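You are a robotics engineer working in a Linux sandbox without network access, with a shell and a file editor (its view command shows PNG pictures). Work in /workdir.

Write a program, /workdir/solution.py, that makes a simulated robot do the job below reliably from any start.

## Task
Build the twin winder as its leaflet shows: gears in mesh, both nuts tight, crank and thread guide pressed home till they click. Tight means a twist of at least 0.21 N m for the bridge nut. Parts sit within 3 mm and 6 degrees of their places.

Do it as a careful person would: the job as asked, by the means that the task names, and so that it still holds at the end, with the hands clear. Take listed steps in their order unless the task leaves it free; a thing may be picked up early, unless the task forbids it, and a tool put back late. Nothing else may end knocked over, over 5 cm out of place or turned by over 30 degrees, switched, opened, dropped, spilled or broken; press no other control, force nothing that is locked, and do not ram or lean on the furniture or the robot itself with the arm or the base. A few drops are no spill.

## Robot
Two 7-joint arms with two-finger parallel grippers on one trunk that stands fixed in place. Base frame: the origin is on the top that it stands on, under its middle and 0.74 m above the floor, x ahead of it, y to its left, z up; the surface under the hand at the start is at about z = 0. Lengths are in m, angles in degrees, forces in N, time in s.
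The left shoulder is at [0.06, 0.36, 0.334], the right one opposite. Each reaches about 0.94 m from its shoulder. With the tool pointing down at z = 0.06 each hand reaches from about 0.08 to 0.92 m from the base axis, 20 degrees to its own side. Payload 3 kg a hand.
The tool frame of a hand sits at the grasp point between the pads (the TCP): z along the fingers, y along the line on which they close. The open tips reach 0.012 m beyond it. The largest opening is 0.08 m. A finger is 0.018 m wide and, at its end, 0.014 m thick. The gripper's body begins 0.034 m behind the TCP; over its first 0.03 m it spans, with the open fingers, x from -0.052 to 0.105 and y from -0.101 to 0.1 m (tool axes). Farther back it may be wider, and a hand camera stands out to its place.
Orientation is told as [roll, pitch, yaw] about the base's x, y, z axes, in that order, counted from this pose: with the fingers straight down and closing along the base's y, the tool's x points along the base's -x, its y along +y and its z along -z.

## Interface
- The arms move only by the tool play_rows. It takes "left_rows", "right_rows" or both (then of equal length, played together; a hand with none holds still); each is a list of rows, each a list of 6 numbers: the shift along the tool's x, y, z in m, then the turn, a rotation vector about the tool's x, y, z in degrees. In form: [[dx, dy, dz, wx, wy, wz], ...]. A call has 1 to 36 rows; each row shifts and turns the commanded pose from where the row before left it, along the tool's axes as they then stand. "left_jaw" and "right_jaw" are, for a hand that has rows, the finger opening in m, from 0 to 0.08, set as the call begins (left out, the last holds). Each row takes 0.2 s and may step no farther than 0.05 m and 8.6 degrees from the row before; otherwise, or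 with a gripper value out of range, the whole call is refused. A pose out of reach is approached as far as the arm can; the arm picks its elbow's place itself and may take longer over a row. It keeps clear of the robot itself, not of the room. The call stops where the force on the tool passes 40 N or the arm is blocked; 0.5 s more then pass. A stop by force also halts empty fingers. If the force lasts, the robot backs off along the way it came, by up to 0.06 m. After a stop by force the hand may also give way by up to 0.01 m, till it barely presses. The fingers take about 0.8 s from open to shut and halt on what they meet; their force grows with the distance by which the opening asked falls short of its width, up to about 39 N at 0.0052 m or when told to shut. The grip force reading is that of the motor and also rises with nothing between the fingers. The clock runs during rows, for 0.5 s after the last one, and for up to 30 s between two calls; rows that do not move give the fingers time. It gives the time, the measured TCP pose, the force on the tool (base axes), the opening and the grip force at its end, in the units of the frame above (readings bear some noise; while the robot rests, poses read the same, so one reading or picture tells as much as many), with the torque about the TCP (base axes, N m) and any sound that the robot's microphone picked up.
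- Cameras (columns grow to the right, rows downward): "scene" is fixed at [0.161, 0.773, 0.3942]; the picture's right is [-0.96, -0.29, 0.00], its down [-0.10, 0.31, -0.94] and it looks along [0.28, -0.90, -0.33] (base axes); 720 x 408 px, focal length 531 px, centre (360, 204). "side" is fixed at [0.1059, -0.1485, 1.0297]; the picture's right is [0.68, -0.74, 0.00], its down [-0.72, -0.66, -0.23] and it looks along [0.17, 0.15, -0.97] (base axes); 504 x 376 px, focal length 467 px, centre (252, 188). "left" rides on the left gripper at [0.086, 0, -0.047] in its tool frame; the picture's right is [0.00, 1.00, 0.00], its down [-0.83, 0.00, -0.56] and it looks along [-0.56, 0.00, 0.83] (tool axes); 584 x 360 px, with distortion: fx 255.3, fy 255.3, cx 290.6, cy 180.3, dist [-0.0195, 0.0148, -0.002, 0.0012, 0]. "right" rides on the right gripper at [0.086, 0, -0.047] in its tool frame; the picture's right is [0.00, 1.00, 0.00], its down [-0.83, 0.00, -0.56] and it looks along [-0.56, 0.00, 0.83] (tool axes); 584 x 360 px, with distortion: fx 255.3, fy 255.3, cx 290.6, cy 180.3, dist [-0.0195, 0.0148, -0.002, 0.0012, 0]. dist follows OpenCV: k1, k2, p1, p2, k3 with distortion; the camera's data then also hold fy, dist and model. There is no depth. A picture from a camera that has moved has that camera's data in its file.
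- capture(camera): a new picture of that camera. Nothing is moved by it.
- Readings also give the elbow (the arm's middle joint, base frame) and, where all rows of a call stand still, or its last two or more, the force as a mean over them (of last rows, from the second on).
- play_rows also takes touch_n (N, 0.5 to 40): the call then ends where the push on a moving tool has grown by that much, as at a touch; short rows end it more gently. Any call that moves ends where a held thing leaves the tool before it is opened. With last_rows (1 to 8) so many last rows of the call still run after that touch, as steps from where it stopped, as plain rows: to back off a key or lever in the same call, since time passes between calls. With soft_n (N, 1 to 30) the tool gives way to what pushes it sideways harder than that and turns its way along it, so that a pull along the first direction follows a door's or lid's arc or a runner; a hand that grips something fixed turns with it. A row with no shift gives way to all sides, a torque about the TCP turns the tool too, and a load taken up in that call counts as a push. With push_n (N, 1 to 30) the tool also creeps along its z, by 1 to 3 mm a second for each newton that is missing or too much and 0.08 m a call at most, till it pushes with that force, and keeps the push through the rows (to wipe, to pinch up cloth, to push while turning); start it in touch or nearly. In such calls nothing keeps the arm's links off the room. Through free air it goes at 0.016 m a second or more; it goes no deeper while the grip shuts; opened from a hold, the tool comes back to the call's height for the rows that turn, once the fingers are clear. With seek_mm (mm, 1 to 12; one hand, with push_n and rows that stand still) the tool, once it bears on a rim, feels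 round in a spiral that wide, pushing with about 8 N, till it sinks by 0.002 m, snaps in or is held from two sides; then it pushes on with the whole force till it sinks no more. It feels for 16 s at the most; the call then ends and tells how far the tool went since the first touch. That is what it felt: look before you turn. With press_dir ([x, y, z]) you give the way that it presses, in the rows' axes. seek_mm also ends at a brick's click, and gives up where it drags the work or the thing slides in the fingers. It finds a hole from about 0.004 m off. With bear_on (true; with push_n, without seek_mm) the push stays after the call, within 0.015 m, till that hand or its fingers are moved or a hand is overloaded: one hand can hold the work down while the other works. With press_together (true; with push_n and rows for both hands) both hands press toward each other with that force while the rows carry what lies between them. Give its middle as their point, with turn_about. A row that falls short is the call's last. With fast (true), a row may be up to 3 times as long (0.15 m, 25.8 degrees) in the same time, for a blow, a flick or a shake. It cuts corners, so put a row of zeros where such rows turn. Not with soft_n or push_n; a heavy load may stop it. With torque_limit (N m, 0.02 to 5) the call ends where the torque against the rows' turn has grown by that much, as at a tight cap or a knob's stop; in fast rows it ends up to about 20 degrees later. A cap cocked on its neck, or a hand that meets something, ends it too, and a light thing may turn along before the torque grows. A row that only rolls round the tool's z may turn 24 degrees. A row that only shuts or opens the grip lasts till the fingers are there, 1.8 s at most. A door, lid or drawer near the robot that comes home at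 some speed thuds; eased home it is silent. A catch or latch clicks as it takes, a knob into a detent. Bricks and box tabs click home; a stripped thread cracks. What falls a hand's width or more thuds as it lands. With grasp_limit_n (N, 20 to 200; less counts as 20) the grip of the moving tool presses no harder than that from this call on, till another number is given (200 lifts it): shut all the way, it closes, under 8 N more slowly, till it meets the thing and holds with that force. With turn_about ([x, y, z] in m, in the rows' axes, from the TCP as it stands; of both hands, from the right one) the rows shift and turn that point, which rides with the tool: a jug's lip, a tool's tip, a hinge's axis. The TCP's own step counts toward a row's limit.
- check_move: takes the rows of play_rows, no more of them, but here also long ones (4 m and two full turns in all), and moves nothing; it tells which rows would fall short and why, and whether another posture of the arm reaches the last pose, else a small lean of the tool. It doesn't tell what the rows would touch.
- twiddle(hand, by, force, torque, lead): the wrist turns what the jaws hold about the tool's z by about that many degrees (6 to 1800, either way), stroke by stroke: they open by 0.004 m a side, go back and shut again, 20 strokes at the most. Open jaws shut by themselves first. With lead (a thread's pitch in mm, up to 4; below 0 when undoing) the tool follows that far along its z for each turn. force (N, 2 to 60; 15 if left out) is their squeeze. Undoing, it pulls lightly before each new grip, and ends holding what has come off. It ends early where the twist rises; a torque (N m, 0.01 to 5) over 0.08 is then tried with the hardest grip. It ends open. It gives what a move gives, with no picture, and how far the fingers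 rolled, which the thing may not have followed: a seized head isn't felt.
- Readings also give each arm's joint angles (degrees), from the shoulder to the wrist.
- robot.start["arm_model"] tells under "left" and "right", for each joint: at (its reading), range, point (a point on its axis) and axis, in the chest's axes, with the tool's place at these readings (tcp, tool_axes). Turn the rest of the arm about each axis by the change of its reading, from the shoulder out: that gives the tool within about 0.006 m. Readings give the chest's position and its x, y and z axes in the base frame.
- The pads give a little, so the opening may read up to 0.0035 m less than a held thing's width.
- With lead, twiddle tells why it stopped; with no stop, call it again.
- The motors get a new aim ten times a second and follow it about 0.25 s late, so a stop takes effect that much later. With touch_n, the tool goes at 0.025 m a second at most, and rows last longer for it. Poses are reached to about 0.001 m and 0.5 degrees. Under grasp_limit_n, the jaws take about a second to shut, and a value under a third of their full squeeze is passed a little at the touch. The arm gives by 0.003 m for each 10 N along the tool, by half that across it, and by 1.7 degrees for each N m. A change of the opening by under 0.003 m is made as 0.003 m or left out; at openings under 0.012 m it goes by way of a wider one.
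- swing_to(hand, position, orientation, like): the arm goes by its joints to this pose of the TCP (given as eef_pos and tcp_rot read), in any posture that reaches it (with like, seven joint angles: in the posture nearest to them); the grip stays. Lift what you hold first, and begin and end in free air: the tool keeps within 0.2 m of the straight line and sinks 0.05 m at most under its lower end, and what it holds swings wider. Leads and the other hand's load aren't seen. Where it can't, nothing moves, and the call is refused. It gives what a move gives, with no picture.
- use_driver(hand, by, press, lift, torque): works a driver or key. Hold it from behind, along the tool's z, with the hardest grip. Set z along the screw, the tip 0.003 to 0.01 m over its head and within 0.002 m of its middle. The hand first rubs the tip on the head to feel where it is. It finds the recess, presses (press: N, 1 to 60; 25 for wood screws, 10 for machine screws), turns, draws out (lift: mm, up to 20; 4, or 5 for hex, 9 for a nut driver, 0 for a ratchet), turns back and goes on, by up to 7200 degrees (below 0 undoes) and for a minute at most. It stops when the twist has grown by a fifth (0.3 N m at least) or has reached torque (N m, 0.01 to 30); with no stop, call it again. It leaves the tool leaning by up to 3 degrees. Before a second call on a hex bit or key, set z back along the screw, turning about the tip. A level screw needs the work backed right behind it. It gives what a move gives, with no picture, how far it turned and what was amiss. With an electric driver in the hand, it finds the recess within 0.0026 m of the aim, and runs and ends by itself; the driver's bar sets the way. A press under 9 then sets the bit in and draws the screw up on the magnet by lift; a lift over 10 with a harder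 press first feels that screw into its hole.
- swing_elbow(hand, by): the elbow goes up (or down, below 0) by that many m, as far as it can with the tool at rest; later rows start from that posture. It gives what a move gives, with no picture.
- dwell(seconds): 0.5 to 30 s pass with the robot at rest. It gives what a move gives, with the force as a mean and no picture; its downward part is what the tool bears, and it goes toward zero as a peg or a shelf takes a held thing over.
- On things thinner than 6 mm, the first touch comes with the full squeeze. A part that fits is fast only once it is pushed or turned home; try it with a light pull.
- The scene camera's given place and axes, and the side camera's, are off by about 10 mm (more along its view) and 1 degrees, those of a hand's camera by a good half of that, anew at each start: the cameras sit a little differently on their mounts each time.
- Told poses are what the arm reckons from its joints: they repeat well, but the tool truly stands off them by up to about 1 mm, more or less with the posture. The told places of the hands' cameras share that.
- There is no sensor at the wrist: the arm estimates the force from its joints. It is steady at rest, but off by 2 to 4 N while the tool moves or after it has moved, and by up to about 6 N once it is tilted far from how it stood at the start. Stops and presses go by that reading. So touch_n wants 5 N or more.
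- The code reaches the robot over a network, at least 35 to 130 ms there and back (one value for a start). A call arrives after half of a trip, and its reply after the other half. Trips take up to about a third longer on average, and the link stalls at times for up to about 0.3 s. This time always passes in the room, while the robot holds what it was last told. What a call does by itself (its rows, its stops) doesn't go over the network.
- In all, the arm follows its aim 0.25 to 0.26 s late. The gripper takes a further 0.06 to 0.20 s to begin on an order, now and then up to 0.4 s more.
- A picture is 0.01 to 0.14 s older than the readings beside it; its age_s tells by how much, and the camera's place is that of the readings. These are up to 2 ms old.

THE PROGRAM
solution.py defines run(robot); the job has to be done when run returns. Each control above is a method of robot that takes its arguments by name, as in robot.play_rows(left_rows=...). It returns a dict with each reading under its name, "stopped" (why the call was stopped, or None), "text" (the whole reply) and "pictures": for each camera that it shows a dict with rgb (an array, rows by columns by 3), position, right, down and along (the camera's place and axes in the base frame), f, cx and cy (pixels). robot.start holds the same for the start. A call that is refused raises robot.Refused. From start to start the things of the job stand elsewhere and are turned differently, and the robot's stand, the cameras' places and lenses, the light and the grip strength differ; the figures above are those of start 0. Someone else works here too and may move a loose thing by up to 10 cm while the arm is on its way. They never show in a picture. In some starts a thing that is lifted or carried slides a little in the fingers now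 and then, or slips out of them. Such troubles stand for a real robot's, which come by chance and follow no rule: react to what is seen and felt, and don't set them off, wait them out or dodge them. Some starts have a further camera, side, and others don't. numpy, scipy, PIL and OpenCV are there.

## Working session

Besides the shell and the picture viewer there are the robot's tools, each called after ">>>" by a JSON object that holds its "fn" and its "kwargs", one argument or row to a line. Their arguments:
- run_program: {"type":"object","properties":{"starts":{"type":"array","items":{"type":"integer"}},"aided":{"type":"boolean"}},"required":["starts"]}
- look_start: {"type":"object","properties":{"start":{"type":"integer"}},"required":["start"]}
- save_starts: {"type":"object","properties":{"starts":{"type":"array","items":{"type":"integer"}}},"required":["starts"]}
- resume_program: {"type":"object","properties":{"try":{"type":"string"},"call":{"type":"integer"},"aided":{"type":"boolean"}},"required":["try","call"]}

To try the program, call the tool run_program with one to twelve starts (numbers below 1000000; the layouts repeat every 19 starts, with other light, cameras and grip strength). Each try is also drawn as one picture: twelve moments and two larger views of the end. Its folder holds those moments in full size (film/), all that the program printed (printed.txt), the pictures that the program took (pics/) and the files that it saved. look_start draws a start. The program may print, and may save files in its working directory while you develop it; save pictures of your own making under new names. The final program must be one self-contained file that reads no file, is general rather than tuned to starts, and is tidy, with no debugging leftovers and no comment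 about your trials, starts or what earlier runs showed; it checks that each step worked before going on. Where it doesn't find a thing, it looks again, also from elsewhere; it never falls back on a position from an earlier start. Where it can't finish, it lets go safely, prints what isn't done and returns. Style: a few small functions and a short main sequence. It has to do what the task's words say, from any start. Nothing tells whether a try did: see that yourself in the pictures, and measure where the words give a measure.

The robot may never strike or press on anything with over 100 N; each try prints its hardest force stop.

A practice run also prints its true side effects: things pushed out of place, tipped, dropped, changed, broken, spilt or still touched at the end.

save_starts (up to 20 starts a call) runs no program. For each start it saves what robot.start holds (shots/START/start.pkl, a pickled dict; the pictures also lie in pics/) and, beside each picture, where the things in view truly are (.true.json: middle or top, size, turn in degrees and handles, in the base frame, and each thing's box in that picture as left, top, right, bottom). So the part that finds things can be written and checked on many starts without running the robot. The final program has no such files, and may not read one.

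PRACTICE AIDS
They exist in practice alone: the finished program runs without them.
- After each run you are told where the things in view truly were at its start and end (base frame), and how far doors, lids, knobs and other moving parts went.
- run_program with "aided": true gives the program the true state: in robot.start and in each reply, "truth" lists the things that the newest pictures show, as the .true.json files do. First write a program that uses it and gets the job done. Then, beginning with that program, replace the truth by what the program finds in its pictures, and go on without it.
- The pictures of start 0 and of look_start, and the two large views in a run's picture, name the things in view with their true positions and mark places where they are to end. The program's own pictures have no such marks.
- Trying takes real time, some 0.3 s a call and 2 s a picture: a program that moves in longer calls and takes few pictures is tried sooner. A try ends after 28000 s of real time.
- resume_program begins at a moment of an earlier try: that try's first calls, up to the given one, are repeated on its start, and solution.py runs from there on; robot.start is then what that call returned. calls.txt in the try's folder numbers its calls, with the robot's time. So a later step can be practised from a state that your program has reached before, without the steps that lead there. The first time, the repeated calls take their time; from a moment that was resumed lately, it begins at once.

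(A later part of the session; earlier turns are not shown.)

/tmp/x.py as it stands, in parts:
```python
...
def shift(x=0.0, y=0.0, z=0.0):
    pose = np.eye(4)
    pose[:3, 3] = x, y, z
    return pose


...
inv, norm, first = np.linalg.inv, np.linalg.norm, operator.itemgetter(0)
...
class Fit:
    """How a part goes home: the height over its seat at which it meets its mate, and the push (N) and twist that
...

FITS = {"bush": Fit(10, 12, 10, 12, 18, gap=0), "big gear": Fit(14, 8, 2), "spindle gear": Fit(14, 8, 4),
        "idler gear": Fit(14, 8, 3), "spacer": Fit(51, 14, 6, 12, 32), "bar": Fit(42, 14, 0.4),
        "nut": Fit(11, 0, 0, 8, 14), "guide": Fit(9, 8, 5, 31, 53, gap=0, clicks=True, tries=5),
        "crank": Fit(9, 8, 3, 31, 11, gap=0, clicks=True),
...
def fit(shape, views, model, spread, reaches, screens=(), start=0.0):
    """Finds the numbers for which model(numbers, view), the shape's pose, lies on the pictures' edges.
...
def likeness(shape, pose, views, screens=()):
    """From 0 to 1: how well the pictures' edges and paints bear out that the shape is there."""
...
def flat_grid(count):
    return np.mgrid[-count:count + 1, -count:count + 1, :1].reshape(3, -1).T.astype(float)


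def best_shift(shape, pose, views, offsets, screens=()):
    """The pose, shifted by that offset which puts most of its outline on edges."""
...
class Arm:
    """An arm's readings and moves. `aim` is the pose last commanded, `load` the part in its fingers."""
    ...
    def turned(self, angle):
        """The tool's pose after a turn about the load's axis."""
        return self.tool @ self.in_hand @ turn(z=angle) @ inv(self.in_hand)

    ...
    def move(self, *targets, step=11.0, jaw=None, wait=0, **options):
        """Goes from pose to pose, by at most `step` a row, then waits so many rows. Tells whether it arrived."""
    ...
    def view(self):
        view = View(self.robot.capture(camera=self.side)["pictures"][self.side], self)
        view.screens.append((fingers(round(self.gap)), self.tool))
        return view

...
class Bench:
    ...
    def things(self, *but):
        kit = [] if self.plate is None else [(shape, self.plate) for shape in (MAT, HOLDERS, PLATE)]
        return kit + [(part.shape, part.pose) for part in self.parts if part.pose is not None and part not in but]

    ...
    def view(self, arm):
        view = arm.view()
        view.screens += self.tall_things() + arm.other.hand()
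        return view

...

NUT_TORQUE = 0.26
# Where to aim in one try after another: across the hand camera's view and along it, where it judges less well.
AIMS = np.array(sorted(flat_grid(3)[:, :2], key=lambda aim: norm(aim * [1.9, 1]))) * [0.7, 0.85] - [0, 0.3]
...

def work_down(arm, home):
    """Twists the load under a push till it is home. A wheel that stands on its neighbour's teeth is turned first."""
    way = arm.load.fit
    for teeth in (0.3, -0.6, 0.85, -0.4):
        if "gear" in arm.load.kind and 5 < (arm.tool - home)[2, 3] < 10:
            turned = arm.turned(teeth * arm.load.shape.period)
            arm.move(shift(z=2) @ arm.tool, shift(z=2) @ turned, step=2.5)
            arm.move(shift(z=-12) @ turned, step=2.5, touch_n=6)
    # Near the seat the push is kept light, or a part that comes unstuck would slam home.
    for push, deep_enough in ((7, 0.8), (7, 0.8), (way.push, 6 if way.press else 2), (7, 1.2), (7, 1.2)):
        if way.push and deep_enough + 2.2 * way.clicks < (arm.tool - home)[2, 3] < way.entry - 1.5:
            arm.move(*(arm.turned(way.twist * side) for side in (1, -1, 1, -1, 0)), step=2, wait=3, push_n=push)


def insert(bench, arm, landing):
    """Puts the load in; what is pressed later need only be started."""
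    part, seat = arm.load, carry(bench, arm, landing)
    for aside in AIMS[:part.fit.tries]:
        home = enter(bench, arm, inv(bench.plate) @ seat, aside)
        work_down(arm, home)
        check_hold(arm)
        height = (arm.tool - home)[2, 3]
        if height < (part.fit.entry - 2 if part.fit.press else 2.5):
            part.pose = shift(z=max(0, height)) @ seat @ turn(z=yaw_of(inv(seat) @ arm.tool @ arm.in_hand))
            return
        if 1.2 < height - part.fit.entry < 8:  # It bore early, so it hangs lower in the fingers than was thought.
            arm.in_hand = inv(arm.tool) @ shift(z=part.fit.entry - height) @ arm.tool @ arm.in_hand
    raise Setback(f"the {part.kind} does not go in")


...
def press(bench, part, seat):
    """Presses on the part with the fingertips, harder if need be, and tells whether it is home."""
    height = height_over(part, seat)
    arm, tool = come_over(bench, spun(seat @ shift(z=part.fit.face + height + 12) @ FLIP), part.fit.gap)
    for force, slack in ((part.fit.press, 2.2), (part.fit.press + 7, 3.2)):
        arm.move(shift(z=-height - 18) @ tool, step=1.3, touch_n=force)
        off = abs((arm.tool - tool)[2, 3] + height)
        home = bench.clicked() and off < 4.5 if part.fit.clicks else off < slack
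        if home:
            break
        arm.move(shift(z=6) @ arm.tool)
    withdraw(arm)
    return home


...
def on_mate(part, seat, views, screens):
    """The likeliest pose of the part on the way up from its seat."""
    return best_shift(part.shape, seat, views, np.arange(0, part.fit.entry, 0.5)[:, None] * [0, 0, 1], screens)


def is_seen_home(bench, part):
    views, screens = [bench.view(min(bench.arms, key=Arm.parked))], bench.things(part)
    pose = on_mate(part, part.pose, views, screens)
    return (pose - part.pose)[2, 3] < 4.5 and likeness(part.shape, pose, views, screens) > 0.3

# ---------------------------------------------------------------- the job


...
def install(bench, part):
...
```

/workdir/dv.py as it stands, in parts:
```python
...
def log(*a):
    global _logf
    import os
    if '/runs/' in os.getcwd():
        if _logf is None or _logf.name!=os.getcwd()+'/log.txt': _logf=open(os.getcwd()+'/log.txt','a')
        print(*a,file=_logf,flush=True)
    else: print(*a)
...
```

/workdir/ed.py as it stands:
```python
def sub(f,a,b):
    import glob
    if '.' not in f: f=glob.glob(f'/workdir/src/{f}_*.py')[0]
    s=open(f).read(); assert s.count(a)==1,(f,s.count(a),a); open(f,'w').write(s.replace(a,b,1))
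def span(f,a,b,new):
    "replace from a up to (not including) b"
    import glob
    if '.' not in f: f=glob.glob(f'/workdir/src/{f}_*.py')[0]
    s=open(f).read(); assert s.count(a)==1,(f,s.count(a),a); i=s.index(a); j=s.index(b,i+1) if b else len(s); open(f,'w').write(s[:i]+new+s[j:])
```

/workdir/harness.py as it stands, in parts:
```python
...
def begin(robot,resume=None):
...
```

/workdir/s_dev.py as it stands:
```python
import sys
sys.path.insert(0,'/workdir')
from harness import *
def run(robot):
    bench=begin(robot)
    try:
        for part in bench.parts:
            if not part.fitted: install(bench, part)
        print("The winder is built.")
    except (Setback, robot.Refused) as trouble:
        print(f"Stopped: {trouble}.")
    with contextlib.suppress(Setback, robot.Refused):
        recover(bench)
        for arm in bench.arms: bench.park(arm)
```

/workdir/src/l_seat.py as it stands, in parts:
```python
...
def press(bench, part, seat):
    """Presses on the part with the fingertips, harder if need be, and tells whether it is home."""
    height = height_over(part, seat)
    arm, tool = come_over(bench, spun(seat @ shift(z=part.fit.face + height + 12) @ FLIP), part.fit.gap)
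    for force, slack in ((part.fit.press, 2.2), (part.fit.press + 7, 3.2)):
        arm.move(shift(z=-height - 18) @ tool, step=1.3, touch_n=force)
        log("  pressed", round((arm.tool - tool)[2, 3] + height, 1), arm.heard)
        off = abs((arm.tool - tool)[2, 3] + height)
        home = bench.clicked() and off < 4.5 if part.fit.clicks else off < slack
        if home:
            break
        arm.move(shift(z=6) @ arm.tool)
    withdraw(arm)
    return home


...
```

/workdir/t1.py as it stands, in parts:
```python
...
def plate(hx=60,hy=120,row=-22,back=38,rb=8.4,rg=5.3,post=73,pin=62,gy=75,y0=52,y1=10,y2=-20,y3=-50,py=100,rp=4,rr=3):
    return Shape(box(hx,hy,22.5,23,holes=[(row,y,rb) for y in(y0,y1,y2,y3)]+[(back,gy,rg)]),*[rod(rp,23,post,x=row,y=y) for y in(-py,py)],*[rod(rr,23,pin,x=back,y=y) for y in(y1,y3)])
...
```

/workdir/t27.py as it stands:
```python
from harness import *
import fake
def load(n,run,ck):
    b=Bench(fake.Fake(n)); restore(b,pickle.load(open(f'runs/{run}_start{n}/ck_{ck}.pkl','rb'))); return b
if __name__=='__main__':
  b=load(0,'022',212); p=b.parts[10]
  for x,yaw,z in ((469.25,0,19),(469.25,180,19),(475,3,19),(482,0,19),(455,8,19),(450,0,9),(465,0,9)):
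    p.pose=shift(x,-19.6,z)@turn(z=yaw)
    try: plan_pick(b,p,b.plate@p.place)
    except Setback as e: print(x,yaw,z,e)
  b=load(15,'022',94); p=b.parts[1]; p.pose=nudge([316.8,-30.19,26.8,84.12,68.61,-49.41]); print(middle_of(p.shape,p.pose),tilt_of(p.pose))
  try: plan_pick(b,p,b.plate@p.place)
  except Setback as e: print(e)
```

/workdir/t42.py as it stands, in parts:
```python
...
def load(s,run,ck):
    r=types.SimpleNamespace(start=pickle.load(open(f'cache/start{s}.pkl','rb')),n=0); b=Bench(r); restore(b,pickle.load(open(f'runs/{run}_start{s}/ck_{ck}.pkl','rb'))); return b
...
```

View /workdir/v/a.png

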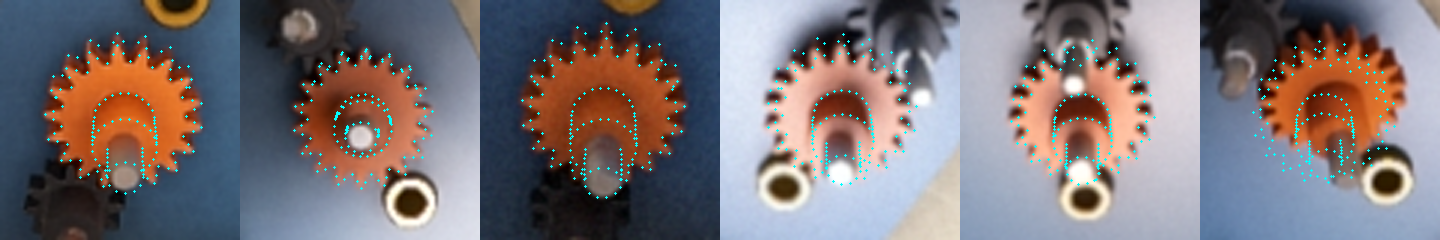

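```bash
cd /workdir && export OMP_NUM_THREADS=1 OPENBLAS_NUM_THREADS=1 && rm -rf src_044 && cp -r src src_044 && cat > e60.py <<'E'
from ed import *
span('l','def work_down(arm, home):','def insert(','''def mesh(bench, arm, home):
    """Eases a wheel that stands on its neighbour's teeth away from them, and turns it, till it drops in."""
    tries = [shift(*away * bench.plate[:3, 1]) @ arm.turned(teeth * arm.load.shape.period)
             for away, teeth in ((1.2, 0), (2, 0), (1.6, 0.25), (1.6, -0.25), (1.6, 0.5))]
    for eased in tries:
        if 4 < (arm.tool - home)[2, 3] < 10.5:
            arm.move(shift(z=2) @ arm.tool, shift(z=2) @ eased, step=2.5)
            arm.move(shift(z=-12) @ eased, step=2.5, touch_n=6); log("  height", round((arm.tool - home)[2, 3], 1))


def work_down(arm, home):
    """Twists the load under a push till it sinks no more. Near the seat the push is light, or it would slam home."""
    way, push = arm.load.fit, LIGHT_PUSH
    for _ in range(8):
        before = arm.tool
        arm.move(*(arm.turned(way.twist * side) for side in (1, -1, 1, -1, 0)), step=2, wait=3, push_n=push)
        height, sank = (arm.tool - home)[2, 3], (before - arm.tool)[2, 3] > 0.6
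        log("  height", round(height, 1))
        if height < -3.5 or not sank and (height < 6 or push > LIGHT_PUSH):
            return
        push = LIGHT_PUSH if sank else way.push


''')
sub('l','''        work_down(arm, home)
''','''        if "gear" in part.kind:
            mesh(bench, arm, home)
        if part.fit.push and 0.8 + 2.2 * part.fit.clicks < (arm.tool - home)[2, 3] < part.fit.entry - 1.5:
            work_down(arm, home)
''')
sub('l','NUT_TORQUE = 0.26\n','NUT_TORQUE, LIGHT_PUSH = 0.26, 7\n')
sub('l','''((part.fit.press, 2.2), (part.fit.press + 7, 3.2))''','''((part.fit.press, 2), (part.fit.press + 7, 3))''')
sub('l','''        log("  pressed", round((arm.tool - tool)[2, 3] + height, 1), arm.heard)
        off = abs((arm.tool - tool)[2, 3] + height)
''','''        off = abs((inv(arm.told_error) @ arm.tool - tool)[2, 3] + height)
        log("  pressed", round((inv(arm.told_error) @ arm.tool - tool)[2, 3] + height, 1), arm.heard)
''')
span('l','def is_seen_home(',None,'''def is_seen_home(bench, part):
    views, screens = [bench.view(min(bench.arms, key=Arm.parked))], bench.things(part)
    pose = on_mate(part, part.pose, views, screens)
    offset = (best_shift(part.shape, pose, views, 1.5 * flat_grid(7), screens) - part.pose)[:3, 3]
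    log("  seated", round(likeness(part.shape, pose, views, screens), 2), offset)
    return offset[2] < 4.5 and norm(offset[:2]) < 3.5 and likeness(part.shape, pose, views, screens) > 0.3
''')
sub('c','''"big gear": Fit(14, 8, 2), "spindle gear": Fit(14, 8, 4),
        "idler gear": Fit(14, 8, 3), "spacer": Fit(51, 14, 6, 12, 32), "bar": Fit(42, 14, 0.4),
        "nut": Fit(11, 0, 0, 8, 14), "guide"''','''"big gear": Fit(14, 8, 2, tries=9),
        "spindle gear": Fit(14, 8, 4, tries=9), "idler gear": Fit(14, 8, 3, tries=9),
        "spacer": Fit(51, 14, 6, 12, 32), "bar": Fit(42, 14, 0.4), "nut": Fit(11, 0, 0, 8, 14),
        "guide"''')
E
PYTHONPATH=. python3 e60.py; ./mk /tmp/x.py; python3 -c "
from dv import *
print(AIMS[:15])"; ls runs/044_start67/ck_*; cat > solution.py <<'E'
import sys
sys.path.insert(0,'/workdir')
from harness import *
def run(robot):
    bench=begin(robot,('044_start67',170))
    try:
        for part in bench.parts[:11]:
            if not part.fitted: install(bench, part)
        print("ok")
    except (Setback, robot.Refused) as trouble:
        print(f"Stopped: {trouble}.")
E
```

```text
1684 lines; over 120 columns: 0
[[ 0.   -0.3 ]
 [ 0.   -1.15]
 [ 0.    0.55]
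 [-0.7  -0.3 ]
 [ 0.7  -0.3 ]
 [ 0.   -2.  ]
 [ 0.    1.4 ]
 [-0.7  -1.15]
 [-0.7   0.55]
 [ 0.7  -1.15]
 [ 0.7   0.55]
 [-0.7  -2.  ]
 [-0.7   1.4 ]
 [ 0.7  -2.  ]
 [ 0.7   1.4 ]]
runs/044_start67/ck_114.pkl
runs/044_start67/ck_133.pkl
runs/044_start67/ck_155.pkl
runs/044_start67/ck_170.pkl
runs/044_start67/ck_273.pkl
runs/044_start67/ck_290.pkl
runs/044_start67/ck_347.pkl
runs/044_start67/ck_369.pkl
runs/044_start67/ck_388.pkl
runs/044_start67/ck_96.pkl
```

>>> {"fn": "resume_program", "kwargs": {
  "try": "044_start67",
  "call": 170
}}

```text
start 67: the program ran to its end; ended at 600 s after 150 calls; force stops 1, the hardest at 65 N; side effects: none; picture: runs/047_start67/film.png
truly, at the start (base frame, m): brass bush middle [0.153, 0.236, 0.009], turned 2.0 degrees; brass bush middle [0.34, 0.159, 0.018], turned 60.0 degrees; brass bush middle [0.487, 0.173, 0.018], turned -147.0 degrees; brass bush middle [0.425, 0.084, 0.018], turned 77.0 degrees; big gear middle [0.3, 0.29, 0.046], turned 53.0 degrees; spindle gear middle [0.178, 0.285, 0.033], turned 94.0 degrees; idler gear middle [0.152, 0.127, 0.025], turned -81.0 degrees; spindle gear middle [0.441, 0.278, 0.042], turned 151.0 degrees; bridge bar middle [0.465, -0.02, 0.023], turned -90.0 degrees; spacer tube middle [0.216, -0.066, 0.025], turned 129.0 degrees; red thread bobbin middle [0.295, -0.25, 0.016], turned -90.0 degrees; red thread reel middle [0.312, -0.402, 0.024], turned 174.0 degrees; spacer tube middle [0.277, -0.199, 0.025], turned -123.0 degrees; green thread bobbin middle [0.159, -0.251, 0.007], turned 21.0 degrees; green thread reel middle [0.333, -0.323, 0.033], turned 14.0 degrees; bridge nut middle [0.379, -0.234, 0.016], turned -105.0 degrees
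truly, at the end (base frame, m): brass bush middle [0.318, -0.07, 0.024], turned 86.0 degrees; brass bush middle [0.318, -0.01, 0.024], turned 67.0 degrees; brass bush middle [0.318, 0.032, 0.024], turned -116.0 degrees; brass bush middle [0.318, -0.04, 0.024], turned -43.0 degrees; big gear middle [0.318, 0.031, 0.059], turned 155.0 degrees; spindle gear middle [0.318, -0.011, 0.052], turned -179.0 degrees; idler gear middle [0.318, -0.041, 0.044], turned -40.0 degrees; spindle gear middle [0.318, -0.07, 0.052], turned 30.0 degrees; bridge bar middle [0.319, -0.02, 0.061], turned -90.0 degrees; spacer tube middle [0.319, 0.08, 0.041], turned 39.0 degrees; red thread bobbin middle [0.295, -0.25, 0.016], turned -90.0 degrees; red thread reel middle [0.312, -0.402, 0.024], turned 174.0 degrees; spacer tube middle [0.319, -0.12, 0.041], turned -108.0 degrees; green thread bobbin middle [0.159, -0.251, 0.007], turned 21.0 degrees; green thread reel middle [0.333, -0.323, 0.033], turned 14.0 degrees; bridge nut middle [0.379, -0.234, 0.016], turned -105.0 degrees
Setback: the big gear is not where it was.
Setback: the big gear is not where it was.
ok
```

```bash
cd /workdir && grep -E 'height|CHECK|seated|pressed|SETB|locate|found' runs/047_start67/log.txt | cut -c1-150
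```

```text
  locate 0.78 [ 0.07 -0.11 -0.  ] [ 0.   -0.    0.39]
  height -0.4
  seated 0.46 [0. 0. 0.]
== CHECKPOINT 188 idler gear
  locate 0.72 [-0.33 -0.08  0.05] [-0.    0.    0.71]
  height -4.8
  seated 0.66 [0.  0.  0.5]
== CHECKPOINT 205 spindle gear
  locate 0.39 [-0.37 -0.38  1.38] [-0.2   0.04  0.23]
SETBACK the big gear is not where it was
found big gear [299.62 271.6   10.41 -18.58  21.98  90.14] 0.7605997636890527
  locate 0.45 [-0.25  0.95  0.39] [ 0.03  0.37 -0.12]
SETBACK the big gear is not where it was
found big gear [299.66 271.61  10.71 -18.61  22.13  90.16] 0.7486653235620135
  locate 0.41 [ 0.   -0.18  0.12] [ 0.19 -0.02 -0.06]
  height 0.5
  seated 0.74 [0. 0. 1.]
== CHECKPOINT 262 big gear
  locate 0.73 [ 0.03 -0.09  0.02] [-0.  0. -0.]
  height -0.5
  pressed 0.7 
== CHECKPOINT 284 spacer
  locate 0.72 [-0.04  0.02  0.01] [-0.  0. -0.]
  height 0.2
  pressed 0.9 
== CHECKPOINT 303 spacer
  locate 0.81 [ 0.17 -0.02  0.02] [-0.01 -0.   -0.03]
  height 8.6
  height 0.5
  height 0.5
  seated 0.75 [0.  0.  0.5]
== CHECKPOINT 320 bar
```

```bash
cd /workdir && export OMP_NUM_THREADS=1 OPENBLAS_NUM_THREADS=1 && timeout 560 python3 smoke.py 3 2>&1 | tail -4; cp s_dev.py solution.py
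```

```text
plan guide [ 485. -293.   15.] 83 air 0 3.8 left slant 1 82 at [-6.  0. 18.] 24 [ 48  53  16  60 -16  67 -96]
plan green reel [ 276. -441.   16.] 88 air 0 6.1 right slant 46 135 at [-2. -0.  8.] 45 [-31 -14 -14 162  26  71  23]
plan crank [ 403. -363.   21.] 98 air 0 7.9 right slant 8 89 at [31.  9. 13.] 41 [  1 -13   5 158  -4  42 -95]
90 swings
```

>>> {"fn": "run_program", "kwargs": {
  "starts": [69,70,71,72,73,74,75,76,77,78,79,80]
}}

```text
start 69: the program ran to its end; ended at 1415 s after 573 calls; force stops 0; side effects: none; picture: runs/048_start69/film.png
truly, at the start (base frame, m): brass bush middle [0.229, 0.293, 0.018], turned 7.0 degrees; brass bush middle [0.296, 0.189, 0.018], turned -73.0 degrees; brass bush middle [0.424, 0.185, 0.018], turned -113.0 degrees; brass bush middle [0.477, 0.187, 0.018], turned -151.0 degrees; big gear middle [0.292, 0.279, 0.049], turned 16.0 degrees; spindle gear middle [0.387, 0.313, 0.042], turned -75.0 degrees; idler gear middle [0.195, 0.14, 0.034], turned -39.0 degrees; spindle gear middle [0.442, 0.308, 0.042], turned 118.0 degrees; bridge bar middle [0.465, -0.02, 0.023], turned -90.0 degrees; spacer tube middle [0.176, -0.246, 0.016], turned 178.0 degrees; red thread bobbin middle [0.295, -0.25, 0.016], turned -90.0 degrees; red thread reel middle [0.29, -0.423, 0.015], turned -176.0 degrees; spacer tube middle [0.345, -0.228, 0.025], turned 117.0 degrees; green thread bobbin middle [0.138, -0.138, 0.007], turned 0.0 degrees; green thread reel middle [0.289, -0.332, 0.033], turned -53.0 degrees; bridge nut middle [0.36, -0.185, 0.016], turned -90.0 degrees
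truly, at the end (base frame, m): brass bush middle [0.318, 0.033, 0.024], turned 99.0 degrees; brass bush middle [0.318, -0.04, 0.024], turned -108.0 degrees; brass bush middle [0.317, -0.07, 0.024], turned 177.0 degrees; brass bush middle [0.317, -0.01, 0.024], turned 134.0 degrees; big gear middle [0.318, 0.031, 0.059], turned -84.0 degrees; spindle gear middle [0.317, -0.011, 0.052], turned -29.0 degrees; idler gear middle [0.317, -0.04, 0.044], turned -40.0 degrees; spindle gear middle [0.317, -0.07, 0.052], turned -90.0 degrees; bridge bar middle [0.318, -0.02, 0.061], turned -90.0 degrees; spacer tube middle [0.318, 0.08, 0.041], turned 74.0 degrees; red thread bobbin middle [0.317, -0.011, 0.074], turned 64.0 degrees; red thread reel middle [0.377, -0.01, 0.049], turned 2.0 degrees; spacer tube middle [0.317, -0.119, 0.041], turned 102.0 degrees; green thread bobbin middle [0.317, -0.07, 0.074], turned -149.0 degrees; green thread reel middle [0.377, -0.069, 0.049], turned -155.0 degrees; bridge nut middle [0.317, 0.08, 0.072], turned -72.0 degrees
Setback: the green reel has slipped.
Setback: the green reel has slipped.
The winder is built.

start 70: the program ran to its end; ended at 1605 s after 661 calls; force stops 0; side effects: none; picture: runs/048_start70/film.png
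truly, at the start (base frame, m): brass bush middle [0.028, 0.155, 0.009], turned 95.0 degrees; brass bush middle [0.375, 0.243, 0.018], turned -89.0 degrees; brass bush middle [0.42, 0.218, 0.018], turned -80.0 degrees; brass bush middle [0.375, 0.129, 0.018], turned 162.0 degrees; big gear middle [0.197, 0.214, 0.049], turned -127.0 degrees; spindle gear middle [0.135, 0.132, 0.033], turned 75.0 degrees; idler gear middle [0.103, 0.181, 0.025], turned -3.0 degrees; spindle gear middle [0.485, 0.276, 0.01], turned -91.0 degrees; bridge bar middle [0.415, 0.03, 0.023], turned -90.0 degrees; spacer tube middle [0.15, -0.009, 0.025], turned 114.0 degrees; red thread bobbin middle [0.245, -0.2, 0.016], turned -90.0 degrees; red thread reel middle [0.205, -0.373, 0.015], turned 8.0 degrees; spacer tube middle [0.244, -0.151, 0.025], turned -52.0 degrees; green thread bobbin middle [0.186, -0.061, 0.016], turned 180.0 degrees; green thread reel middle [0.28, -0.299, 0.033], turned 24.0 degrees; bridge nut middle [0.31, -0.135, 0.016], turned -90.0 degrees
truly, at the end (base frame, m): brass bush middle [0.268, 0.082, 0.024], turned 95.0 degrees; brass bush middle [0.268, 0.011, 0.024], turned -134.0 degrees; brass bush middle [0.267, 0.04, 0.024], turned -28.0 degrees; brass bush middle [0.267, -0.02, 0.024], turned -177.0 degrees; big gear middle [0.268, 0.082, 0.059], turned 36.0 degrees; spindle gear middle [0.267, -0.02, 0.052], turned 121.0 degrees; idler gear middle [0.268, 0.01, 0.044], turned -80.0 degrees; spindle gear middle [0.268, 0.04, 0.052], turned 178.0 degrees; bridge bar middle [0.268, 0.029, 0.061], turned -90.0 degrees; spacer tube middle [0.267, 0.13, 0.041], turned -6.0 degrees; red thread bobbin middle [0.268, 0.04, 0.074], turned 91.0 degrees;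 red thread reel middle [0.328, 0.04, 0.049], turned 90.0 degrees; spacer tube middle [0.267, -0.069, 0.041], turned -52.0 degrees; green thread bobbin middle [0.267, -0.02, 0.074], turned 136.0 degrees; green thread reel middle [0.328, -0.02, 0.049], turned 25.0 degrees; bridge nut middle [0.267, 0.13, 0.072], turned -142.0 degrees
Setback: the bush is not where it was.
Setback: the bush has slipped.
Setback: the big gear has slipped.
Setback: the big gear has slipped.
Setback: the fingers did not get round the guide.
The winder is built.

start 71: the program ran to its end; ended at 1378 s after 531 calls; force stops 0; side effects: none; picture: runs/048_start71/film.png
truly, at the start (base frame, m): brass bush middle [0.234, 0.04, 0.018], turned 3.0 degrees; brass bush middle [0.426, 0.12, 0.018], turned 157.0 degrees; brass bush middle [0.424, -0.012, 0.018], turned -104.0 degrees; brass bush middle [0.39, 0.145, 0.018], turned -90.0 degrees; big gear middle [0.236, 0.305, 0.049], turned 91.0 degrees; spindle gear middle [0.178, 0.105, 0.033], turned 52.0 degrees; idler gear middle [0.143, 0.179, 0.015], turned -162.0 degrees; spindle gear middle [0.477, 0.214, 0.042], turned 139.0 degrees; bridge bar middle [0.465, -0.02, 0.023], turned -90.0 degrees; spacer tube middle [0.192, -0.213, 0.025], turned 140.0 degrees; red thread bobbin middle [0.295, -0.25, 0.016], turned -90.0 degrees; red thread reel middle [0.278, -0.371, 0.033], turned -126.0 degrees; spacer tube middle [0.295, -0.185, 0.025], turned -90.0 degrees; green thread bobbin middle [0.245, -0.074, 0.016], turned 136.0 degrees; green thread reel middle [0.32, -0.315, 0.033], turned -90.0 degrees; bridge nut middle [0.36, -0.185, 0.016], turned -90.0 degrees
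truly, at the end (base frame, m): brass bush middle [0.317, 0.032, 0.024], turned 1.0 degrees; brass bush middle [0.318, -0.039, 0.024], turned 161.0 degrees; brass bush middle [0.317, -0.069, 0.024], turned -27.0 degrees; brass bush middle [0.317, -0.009, 0.024], turned -3.0 degrees; big gear middle [0.317, 0.032, 0.059], turned 168.0 degrees; spindle gear middle [0.317, -0.07, 0.052], turned 92.0 degrees; idler gear middle [0.317, -0.039, 0.044], turned 117.0 degrees; spindle gear middle [0.317, -0.009, 0.052], turned 91.0 degrees; bridge bar middle [0.317, -0.019, 0.061], turned -90.0 degrees; spacer tube middle [0.317, 0.081, 0.041], turned 126.0 degrees; red thread bobbin middle [0.317, -0.009, 0.074], turned -166.0 degrees; red thread reel middle [0.378, -0.01, 0.049], turned -81.0 degrees; spacer tube middle [0.317, -0.119, 0.041], turned -75.0 degrees; green thread bobbin middle [0.317, -0.069, 0.074], turned 91.0 degrees; green thread reel middle [0.377, -0.07, 0.049], turned -105.0 degrees; bridge nut middle [0.317, 0.08, 0.072], turned -168.0 degrees
The winder is built.

start 72: the program ran to its end; ended at 1309 s after 522 calls; force stops 0; side effects: none; picture: runs/048_start72/film.png
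truly, at the start (base frame, m): brass bush middle [0.239, 0.062, 0.018], turned 30.0 degrees; brass bush middle [0.451, 0.147, 0.018], turned 179.0 degrees; brass bush middle [0.28, 0.191, 0.018], turned -79.0 degrees; brass bush middle [0.491, 0.14, 0.018], turned 125.0 degrees; big gear middle [0.263, 0.286, 0.046], turned -80.0 degrees; spindle gear middle [0.246, 0.011, 0.042], turned -132.0 degrees; idler gear middle [0.178, 0.109, 0.025], turned 164.0 degrees; spindle gear middle [0.479, 0.231, 0.042], turned -70.0 degrees; bridge bar middle [0.465, -0.02, 0.023], turned -90.0 degrees; spacer tube middle [0.204, -0.145, 0.025], turned 103.0 degrees; red thread bobbin middle [0.295, -0.25, 0.016], turned -90.0 degrees; red thread reel middle [0.251, -0.4, 0.024], turned 102.0 degrees; spacer tube middle [0.295, -0.185, 0.025], turned -90.0 degrees; green thread bobbin middle [0.149, -0.2, 0.007], turned 155.0 degrees; green thread reel middle [0.283, -0.427, 0.015], turned 3.0 degrees; bridge nut middle [0.348, -0.219, 0.016], turned -85.0 degrees
truly, at the end (base frame, m): brass bush middle [0.317, 0.032, 0.024], turned 29.0 degrees; brass bush middle [0.317, -0.04, 0.024], turned -136.0 degrees; brass bush middle [0.317, -0.07, 0.024], turned -72.0 degrees; brass bush middle [0.318, -0.01, 0.024], turned -116.0 degrees; big gear middle [0.317, 0.032, 0.059], turned 61.0 degrees; spindle gear middle [0.317, -0.069, 0.052], turned -91.0 degrees; idler gear middle [0.317, -0.04, 0.044], turned -141.0 degrees; spindle gear middle [0.318, -0.009, 0.052], turned 1.0 degrees; bridge bar middle [0.317, -0.02, 0.061], turned -90.0 degrees; spacer tube middle [0.317, -0.119, 0.041], turned 146.0 degrees; red thread bobbin middle [0.318, -0.01, 0.074], turned 37.0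 degrees; red thread reel middle [0.377, -0.009, 0.049], turned 28.0 degrees; spacer tube middle [0.317, 0.081, 0.041], turned -44.0 degrees; green thread bobbin middle [0.317, -0.069, 0.074], turned -129.0 degrees; green thread reel middle [0.377, -0.069, 0.049], turned -60.0 degrees; bridge nut middle [0.317, -0.119, 0.072], turned -27.0 degrees
The winder is built.

start 73: the program ran to its end; ended at 1704 s after 707 calls; force stops 2, the hardest at 45 N; side effects: none; picture: runs/048_start73/film.png
truly, at the start (base frame, m): brass bush middle [0.205, 0.062, 0.018], turned 127.0 degrees; brass bush middle [0.328, 0.096, 0.018], turned -95.0 degrees; brass bush middle [0.438, 0.104, 0.018], turned 124.0 degrees; brass bush middle [0.37, 0.094, 0.018], turned 167.0 degrees; big gear middle [0.144, 0.233, 0.049], turned 134.0 degrees; spindle gear middle [0.198, -0.066, 0.042], turned 54.0 degrees; idler gear middle [0.107, 0.023, 0.025], turned -171.0 degrees; spindle gear middle [0.423, 0.182, 0.042], turned -116.0 degrees; bridge bar middle [0.415, -0.07, 0.023], turned -90.0 degrees; spacer tube middle [0.142, -0.246, 0.025], turned 20.0 degrees; red thread bobbin middle [0.245, -0.3, 0.016], turned -90.0 degrees; red thread reel middle [0.282, -0.427, 0.033], turned 58.0 degrees; spacer tube middle [0.286, -0.227, 0.025], turned 138.0 degrees; green thread bobbin middle [0.192, -0.194, 0.016], turned -118.0 degrees; green thread reel middle [0.222, -0.462, 0.015], turned 2.0 degrees; bridge nut middle [0.334, -0.234, 0.016], turned -143.0 degrees
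truly, at the end (base frame, m): brass bush middle [0.268, -0.017, 0.024], turned 158.0 degrees; brass bush middle [0.268, -0.089, 0.024], turned -110.0 degrees; brass bush middle [0.267, -0.12, 0.024], turned 114.0 degrees; brass bush middle [0.268, -0.059, 0.024], turned -24.0 degrees; big gear middle [0.269, -0.019, 0.059], turned -131.0 degrees; spindle gear middle [0.267, -0.12, 0.052], turned 180.0 degrees; idler gear middle [0.268, -0.089, 0.044], turned 139.0 degrees; spindle gear middle [0.268, -0.059, 0.052], turned -122.0 degrees; bridge bar middle [0.268, -0.07, 0.061], turned -90.0 degrees; spacer tube middle [0.267, 0.031, 0.041], turned -10.0 degrees; red thread bobbin middle [0.268, -0.059, 0.074], turned 2.0 degrees; red thread reel middle [0.328, -0.06, 0.049], turned -75.0 degrees; spacer tube middle [0.267, -0.17, 0.041], turned 154.0 degrees; green thread bobbin middle [0.267, -0.12, 0.074], turned -44.0 degrees; green thread reel middle [0.328, -0.119, 0.049], turned 121.0 degrees; bridge nut middle [0.267, 0.03, 0.072], turned 68.0 degrees
Setback: the bush is not where it was.
Setback: the spindle gear is not where it was.
Setback: the guide is not home.
Setback: the crank is not where it was.
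The winder is built.

start 74: the program ran to its end; ended at 1411 s after 714 calls; force stops 0; side effects: tw spacer0 on the floor; picture: runs/048_start74/film.png
truly, at the start (base frame, m): brass bush middle [0.256, 0.32, 0.018], turned 167.0 degrees; brass bush middle [0.305, 0.224, 0.018], turned -94.0 degrees; brass bush middle [0.396, 0.211, 0.018], turned -108.0 degrees; brass bush middle [0.36, -0.132, 0.018], turned 179.0 degrees; big gear middle [0.315, 0.343, 0.049], turned -87.0 degrees; spindle gear middle [0.103, 0.18, 0.033], turned 52.0 degrees; idler gear middle [0.167, 0.048, 0.034], turned 2.0 degrees; spindle gear middle [0.455, 0.284, 0.033], turned -5.0 degrees; bridge bar middle [0.415, 0.03, 0.023], turned -90.0 degrees; spacer tube middle [0.131, -0.135, 0.016], turned 165.0 degrees; red thread bobbin middle [0.245, -0.2, 0.016], turned -90.0 degrees; red thread reel middle [0.2, -0.265, 0.033], turned -90.0 degrees; spacer tube middle [0.33, -0.186, 0.025], turned 173.0 degrees; green thread bobbin middle [0.088, -0.224, 0.007], turned -42.0 degrees; green thread reel middle [0.204, -0.372, 0.015], turned 7.0 degrees; bridge nut middle [0.241, -0.144, 0.016], turned -98.0 degrees
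truly, at the end (base frame, m): brass bush middle [0.268, -0.019, 0.024], turned 135.0 degrees; brass bush middle [0.268, 0.01, 0.024], turned -32.0 degrees; brass bush middle [0.268, 0.04, 0.024], turned -77.0 degrees; brass bush middle [0.268, 0.082, 0.024], turned -173.0 degrees; big gear middle [0.268, 0.082, 0.059], turned -13.0 degrees; spindle gear middle [0.268, -0.02, 0.052], turned 54.0 degrees; idler gear middle [0.269, 0.01, 0.044], turned -18.0 degrees; spindle gear middle [0.268, 0.04, 0.052], turned -59.0 degrees; bridge bar middle [0.415, 0.03, 0.023], turned -90.0 degrees; spacer tube middle [-0.229, -0.254, -0.731], turned 166.0 degrees; red thread bobbin middle [0.245, -0.2, 0.016], turned -90.0 degrees; red thread reel middle [0.2, -0.265, 0.033], turned -90.0 degrees; spacer tube middle [0.268, 0.13, 0.041], turned -172.0 degrees; green thread bobbin middle [0.088, -0.224, 0.007], turned -42.0 degrees; green thread reel middle [0.204, -0.372, 0.015], turned 7.0 degrees; bridge nut middle [0.241, -0.144, 0.016], turned -98.0 degrees
Setback: the bush is not where it was.
Setback: the big gear is not where it was.
Setback: the spacer has slipped.
Setback: no hand gets round the spacer.
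Setback: the spacer is not where it was.
Setback: no hand gets round the spacer.
Setback: there is no room for the fingers at the spacer.
Setback: the fingers did not close on the spacer.
Setback: no hand gets round the spacer.
Setback: no hand gets round the spacer.
Setback: no hand gets round the spacer.
Setback: no hand gets round the spacer.
Setback: no hand gets round the spacer.
Stopped: the spacer could not be fitted.

start 75: the program ran to its end; ended at 1538 s after 604 calls; force stops 1, the hardest at 40 N; side effects: none; picture: runs/048_start75/film.png
truly, at the start (base frame, m): brass bush middle [0.385, 0.216, 0.018], turned 93.0 degrees; brass bush middle [0.29, 0.045, 0.018], turned -90.0 degrees; brass bush middle [0.484, 0.069, 0.018], turned -115.0 degrees; brass bush middle [0.306, 0.088, 0.018], turned 178.0 degrees; big gear middle [0.176, 0.116, 0.04], turned 65.0 degrees; spindle gear middle [0.294, 0.16, 0.042], turned 179.0 degrees; idler gear middle [0.144, -0.096, 0.025], turned 69.0 degrees; spindle gear middle [0.48, 0.174, 0.042], turned 86.0 degrees; bridge bar middle [0.465, -0.12, 0.023], turned -90.0 degrees; spacer tube middle [0.229, -0.244, 0.025], turned -156.0 degrees; red thread bobbin middle [0.295, -0.35, 0.016], turned -90.0 degrees; red thread reel middle [0.305, -0.527, 0.015], turned 10.0 degrees; spacer tube middle [0.308, -0.27, 0.025], turned 49.0 degrees; green thread bobbin middle [0.24, -0.129, 0.016], turned -144.0 degrees; green thread reel middle [0.32, -0.415, 0.033], turned -90.0 degrees; bridge nut middle [0.36, -0.285, 0.016], turned -90.0 degrees
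truly, at the end (base frame, m): brass bush middle [0.318, -0.11, 0.024], turned 125.0 degrees; brass bush middle [0.318, -0.14, 0.024], turned -102.0 degrees; brass bush middle [0.318, -0.17, 0.024], turned -115.0 degrees; brass bush middle [0.318, -0.068, 0.024], turned 168.0 degrees; big gear middle [0.318, -0.068, 0.059], turned 108.0 degrees; spindle gear middle [0.318, -0.17, 0.052], turned 150.0 degrees; idler gear middle [0.318, -0.14, 0.044], turned 41.0 degrees; spindle gear middle [0.318, -0.11, 0.052], turned 119.0 degrees; bridge bar middle [0.318, -0.119, 0.061], turned -90.0 degrees; spacer tube middle [0.318, -0.02, 0.041], turned -141.0 degrees; red thread bobbin middle [0.318, -0.109, 0.074], turned -135.0 degrees; red thread reel middle [0.377, -0.11, 0.049], turned 136.0 degrees; spacer tube middle [0.318, -0.22, 0.041], turned 65.0 degrees; green thread bobbin middle [0.318, -0.17, 0.074], turned -172.0 degrees; green thread reel middle [0.378, -0.17, 0.049], turned 137.0 degrees; bridge nut middle [0.318, -0.22, 0.072], turned 164.0 degrees
Setback: the red reel is not where it was.
Setback: the red reel is not where it was.
The winder is built.

start 76: the program ran to its end; ended at 2369 s after 1162 calls; force stops 0; side effects: none; picture: runs/048_start76/film.png
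truly, at the start (base frame, m): brass bush middle [0.237, 0.097, 0.018], turned -170.0 degrees; brass bush middle [0.356, 0.144, 0.018], turned -28.0 degrees; brass bush middle [0.49, 0.182, 0.018], turned -140.0 degrees; brass bush middle [0.431, 0.164, 0.018], turned 70.0 degrees; big gear middle [0.151, 0.09, 0.04], turned 75.0 degrees; spindle gear middle [0.15, 0.214, 0.01], turned 135.0 degrees; idler gear middle [0.306, 0.302, 0.034], turned 12.0 degrees; spindle gear middle [0.505, 0.267, 0.033], turned -168.0 degrees; bridge bar middle [0.465, -0.02, 0.023], turned -90.0 degrees; spacer tube middle [0.239, -0.09, 0.025], turned 31.0 degrees; red thread bobbin middle [0.295, -0.25, 0.016], turned -90.0 degrees; red thread reel middle [0.248, -0.396, 0.024], turned 43.0 degrees; spacer tube middle [0.295, -0.185, 0.025], turned -90.0 degrees; green thread bobbin middle [0.184, -0.314, 0.012], turned 102.0 degrees; green thread reel middle [0.312, -0.412, 0.015], turned -177.0 degrees; bridge nut middle [0.344, -0.208, 0.016], turned 41.0 degrees
truly, at the end (base frame, m): brass bush middle [0.318, -0.07, 0.024], turned -179.0 degrees; brass bush middle [0.318, -0.01, 0.024], turned -17.0 degrees; brass bush middle [0.318, 0.032, 0.024], turned -120.0 degrees; brass bush middle [0.317, -0.04, 0.024], turned 104.0 degrees; big gear middle [0.318, 0.033, 0.059], turned 60.0 degrees; spindle gear middle [0.318, -0.01, 0.052], turned 30.0 degrees; idler gear middle [0.318, -0.04, 0.044], turned 40.0 degrees; spindle gear middle [0.318, -0.07, 0.052], turned 0.0 degrees; bridge bar middle [0.318, -0.021, 0.061], turned -90.0 degrees; spacer tube middle [0.318, 0.08, 0.041], turned 121.0 degrees; red thread bobbin middle [0.318, -0.01, 0.074], turned 13.0 degrees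; red thread reel middle [0.377, -0.01, 0.049], turned -32.0 degrees; spacer tube middle [0.318, -0.12, 0.041], turned -44.0 degrees; green thread bobbin middle [0.307, -0.055, 0.077], turned 45.0 degrees; green thread reel middle [0.378, -0.071, 0.049], turned -75.0 degrees; bridge nut middle [0.318, 0.08, 0.072], turned 94.0 degrees
Setback: the bush is not where it was.
Setback: there is no room for the fingers at the green bobbin.
Setback: the green bobbin is not home.
Setback: the green bobbin is not to be seen.
Setback: the green bobbin is not to be seen.
Setback: the green bobbin is not to be seen.
Setback: the green bobbin is not to be seen.
Setback: the green bobbin is not to be seen.
Setback: the green bobbin is not to be seen.
Setback: the green bobbin is not to be seen.
Setback: the green bobbin is not to be seen.
Setback: the green bobbin is not to be seen.
Setback: the green bobbin is not to be seen.
Stopped: the green bobbin could not be fitted.

start 77: the program ran to its end; ended at 1464 s after 603 calls; force stops 1, the hardest at 49 N; side effects: none; picture: runs/048_start77/film.png
truly, at the start (base frame, m): brass bush middle [0.127, 0.193, 0.009], turned -65.0 degrees; brass bush middle [0.406, 0.132, 0.018], turned -83.0 degrees; brass bush middle [0.422, 0.083, 0.018], turned 74.0 degrees; brass bush middle [0.315, 0.127, 0.018], turned 14.0 degrees; big gear middle [0.212, 0.27, 0.049], turned -84.0 degrees; spindle gear middle [0.325, 0.213, 0.042], turned -25.0 degrees; idler gear middle [0.115, 0.084, 0.025], turned 174.0 degrees; spindle gear middle [0.432, 0.229, 0.042], turned 130.0 degrees; bridge bar middle [0.415, -0.07, 0.023], turned -90.0 degrees; spacer tube middle [0.097, -0.128, 0.016], turned 117.0 degrees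; red thread bobbin middle [0.245, -0.3, 0.016], turned -90.0 degrees; red thread reel middle [0.212, -0.413, 0.033], turned 4.0 degrees; spacer tube middle [0.295, -0.283, 0.025], turned 44.0 degrees; green thread bobbin middle [0.18, -0.086, 0.016], turned -113.0 degrees; green thread reel middle [0.27, -0.365, 0.033], turned -90.0 degrees; bridge nut middle [0.31, -0.235, 0.016], turned -90.0 degrees
truly, at the end (base frame, m): brass bush middle [0.268, -0.119, 0.024], turned -14.0 degrees; brass bush middle [0.267, -0.017, 0.024], turned -90.0 degrees; brass bush middle [0.268, -0.059, 0.024], turned 8.0 degrees; brass bush middle [0.268, -0.09, 0.024], turned 10.0 degrees; big gear middle [0.268, -0.018, 0.059], turned 0.0 degrees; spindle gear middle [0.267, -0.059, 0.052], turned -30.0 degrees; idler gear middle [0.268, -0.09, 0.044], turned -141.0 degrees; spindle gear middle [0.268, -0.119, 0.052], turned 122.0 degrees; bridge bar middle [0.268, -0.069, 0.061], turned -90.0 degrees; spacer tube middle [0.268, 0.031, 0.041], turned 133.0 degrees; red thread bobbin middle [0.267, -0.059, 0.074], turned 46.0 degrees; red thread reel middle [0.327, -0.058, 0.049], turned -69.0 degrees; spacer tube middle [0.267, -0.17, 0.041], turned -135.0 degrees; green thread bobbin middle [0.268, -0.119, 0.074], turned -128.0 degrees; green thread reel middle [0.328, -0.12, 0.049], turned 62.0 degrees; bridge nut middle [0.267, -0.169, 0.072], turned -112.0 degrees
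Setback: the bush is not where it was.
The winder is built.

start 78: the program ran to its end; ended at 1300 s after 495 calls; force stops 0; side effects: none; picture: runs/048_start78/film.png
truly, at the start (base frame, m): brass bush middle [0.244, 0.044, 0.018], turned 140.0 degrees; brass bush middle [0.484, 0.204, 0.018], turned 130.0 degrees; brass bush middle [0.297, 0.148, 0.018], turned 36.0 degrees; brass bush middle [0.425, -0.142, 0.018], turned -48.0 degrees; big gear middle [0.163, 0.228, 0.04], turned 89.0 degrees; spindle gear middle [0.383, 0.318, 0.042], turned 52.0 degrees; idler gear middle [0.14, 0.128, 0.025], turned -56.0 degrees; spindle gear middle [0.452, 0.286, 0.042], turned 78.0 degrees; bridge bar middle [0.465, -0.02, 0.023], turned -90.0 degrees; spacer tube middle [0.212, -0.037, 0.025], turned -25.0 degrees; red thread bobbin middle [0.295, -0.25, 0.016], turned -90.0 degrees; red thread reel middle [0.25, -0.315, 0.033], turned -90.0 degrees; spacer tube middle [0.261, -0.185, 0.025], turned -113.0 degrees; green thread bobbin middle [0.183, -0.281, 0.012], turned -177.0 degrees; green thread reel middle [0.32, -0.371, 0.033], turned 111.0 degrees; bridge nut middle [0.356, -0.213, 0.016], turned -166.0 degrees
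truly, at the end (base frame, m): brass bush middle [0.317, 0.033, 0.024], turned 63.0 degrees; brass bush middle [0.318, -0.009, 0.024], turned -98.0 degrees; brass bush middle [0.318, -0.039, 0.024], turned 113.0 degrees; brass bush middle [0.317, -0.069, 0.024], turned 59.0 degrees; big gear middle [0.317, 0.033, 0.059], turned 179.0 degrees; spindle gear middle [0.318, -0.009, 0.052], turned -177.0 degrees; idler gear middle [0.318, -0.039, 0.044], turned -20.0 degrees; spindle gear middle [0.317, -0.069, 0.052], turned -151.0 degrees; bridge bar middle [0.318, -0.02, 0.061], turned -90.0 degrees; spacer tube middle [0.317, -0.119, 0.041], turned -24.0 degrees; red thread bobbin middle [0.318, -0.009, 0.074], turned 60.0 degrees; red thread reel middle [0.377, -0.01, 0.049], turned 30.0 degrees; spacer tube middle [0.317, 0.081, 0.041], turned -84.0 degrees; green thread bobbin middle [0.317, -0.069, 0.074], turned 108.0 degrees; green thread reel middle [0.378, -0.07, 0.049], turned -9.0 degrees; bridge nut middle [0.317, -0.119, 0.072], turned -166.0 degrees
The winder is built.

start 79: the program ran to its end; ended at 1533 s after 641 calls; force stops 0; side effects: none; picture: runs/048_start79/film.png
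truly, at the start (base frame, m): brass bush middle [0.362, 0.304, 0.018], turned 78.0 degrees; brass bush middle [0.363, 0.125, 0.018], turned 36.0 degrees; brass bush middle [0.452, 0.146, 0.018], turned -68.0 degrees; brass bush middle [0.494, 0.184, 0.018], turned 3.0 degrees; big gear middle [0.199, 0.083, 0.049], turned -76.0 degrees; spindle gear middle [0.184, 0.178, 0.033], turned 154.0 degrees; idler gear middle [0.17, 0.279, 0.025], turned 139.0 degrees; spindle gear middle [0.497, 0.244, 0.042], turned 51.0 degrees; bridge bar middle [0.465, -0.02, 0.023], turned -90.0 degrees; spacer tube middle [0.202, -0.109, 0.025], turned 109.0 degrees; red thread bobbin middle [0.295, -0.25, 0.016], turned -90.0 degrees; red thread reel middle [0.268, -0.32, 0.033], turned -114.0 degrees; spacer tube middle [0.281, -0.165, 0.025], turned 145.0 degrees; green thread bobbin middle [0.068, -0.214, 0.007], turned 29.0 degrees; green thread reel middle [0.273, -0.417, 0.015], turned 5.0 degrees; bridge nut middle [0.36, -0.234, 0.016], turned -13.0 degrees
truly, at the end (base frame, m): brass bush middle [0.317, -0.07, 0.024], turned 151.0 degrees; brass bush middle [0.318, 0.032, 0.024], turned 65.0 degrees; brass bush middle [0.318, -0.04, 0.024], turned 22.0 degrees; brass bush middle [0.318, -0.01, 0.024], turned 171.0 degrees; big gear middle [0.318, 0.031, 0.059], turned -59.0 degrees; spindle gear middle [0.317, -0.07, 0.052], turned 180.0 degrees; idler gear middle [0.318, -0.04, 0.044], turned -160.0 degrees; spindle gear middle [0.318, -0.01, 0.052], turned 89.0 degrees; bridge bar middle [0.318, -0.021, 0.061], turned -90.0 degrees; spacer tube middle [0.318, -0.12, 0.041], turned -161.0 degrees; red thread bobbin middle [0.318, -0.01, 0.074], turned 180.0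 degrees; red thread reel middle [0.377, -0.011, 0.049], turned -144.0 degrees; spacer tube middle [0.317, 0.08, 0.041], turned 145.0 degrees; green thread bobbin middle [0.317, -0.07, 0.074], turned -106.0 degrees; green thread reel middle [0.378, -0.07, 0.049], turned 120.0 degrees; bridge nut middle [0.317, -0.12, 0.072], turned -2.0 degrees
Setback: the big gear has slipped.
Setback: the nut is not where it was.
Setback: the fingers did not get round the nut.
Setback: the fingers did not get round the nut.
Setback: the nut is not where it was.
Setback: the fingers did not get round the nut.
The winder is built.

start 80: the program ran to its end; ended at 1372 s after 548 calls; force stops 0; side effects: none; picture: runs/048_start80/film.png
truly, at the start (base frame, m): brass bush middle [0.233, 0.077, 0.018], turned 98.0 degrees; brass bush middle [0.491, 0.118, 0.018], turned -135.0 degrees; brass bush middle [0.32, 0.162, 0.018], turned 77.0 degrees; brass bush middle [0.426, 0.158, 0.018], turned -78.0 degrees; big gear middle [0.162, 0.228, 0.037], turned 22.0 degrees; spindle gear middle [0.383, 0.266, 0.042], turned 22.0 degrees; idler gear middle [0.179, 0.095, 0.025], turned 18.0 degrees; spindle gear middle [0.498, 0.27, 0.042], turned -118.0 degrees; bridge bar middle [0.465, -0.02, 0.023], turned -90.0 degrees; spacer tube middle [0.109, -0.059, 0.016], turned -127.0 degrees; red thread bobbin middle [0.295, -0.25, 0.016], turned -90.0 degrees; red thread reel middle [0.295, -0.327, 0.033], turned 12.0 degrees; spacer tube middle [0.289, -0.169, 0.025], turned -61.0 degrees; green thread bobbin middle [0.183, -0.316, 0.012], turned 78.0 degrees; green thread reel middle [0.298, -0.405, 0.024], turned -108.0 degrees; bridge nut middle [0.369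, -0.221, 0.016], turned 159.0 degrees
truly, at the end (base frame, m): brass bush middle [0.317, -0.04, 0.024], turned 112.0 degrees; brass bush middle [0.318, 0.032, 0.024], turned -114.0 degrees; brass bush middle [0.317, -0.07, 0.024], turned 117.0 degrees; brass bush middle [0.317, -0.01, 0.024], turned -138.0 degrees; big gear middle [0.317, 0.031, 0.059], turned 121.0 degrees; spindle gear middle [0.317, -0.07, 0.052], turned -118.0 degrees; idler gear middle [0.317, -0.04, 0.044], turned 79.0 degrees; spindle gear middle [0.317, -0.01, 0.052], turned 150.0 degrees; bridge bar middle [0.318, -0.02, 0.061], turned -90.0 degrees; spacer tube middle [0.317, 0.08, 0.041], turned 172.0 degrees; red thread bobbin middle [0.317, -0.01, 0.074], turned -75.0 degrees; red thread reel middle [0.377, -0.01, 0.049], turned -138.0 degrees; spacer tube middle [0.317, -0.12, 0.041], turned 29.0 degrees; green thread bobbin middle [0.317, -0.07, 0.074], turned -6.0 degrees; green thread reel middle [0.377, -0.07, 0.049], turned 131.0 degrees; bridge nut middle [0.317, -0.12, 0.072], turned -39.0 degrees
Setback: there is no room for the fingers at the green bobbin.
The winder is built.
```

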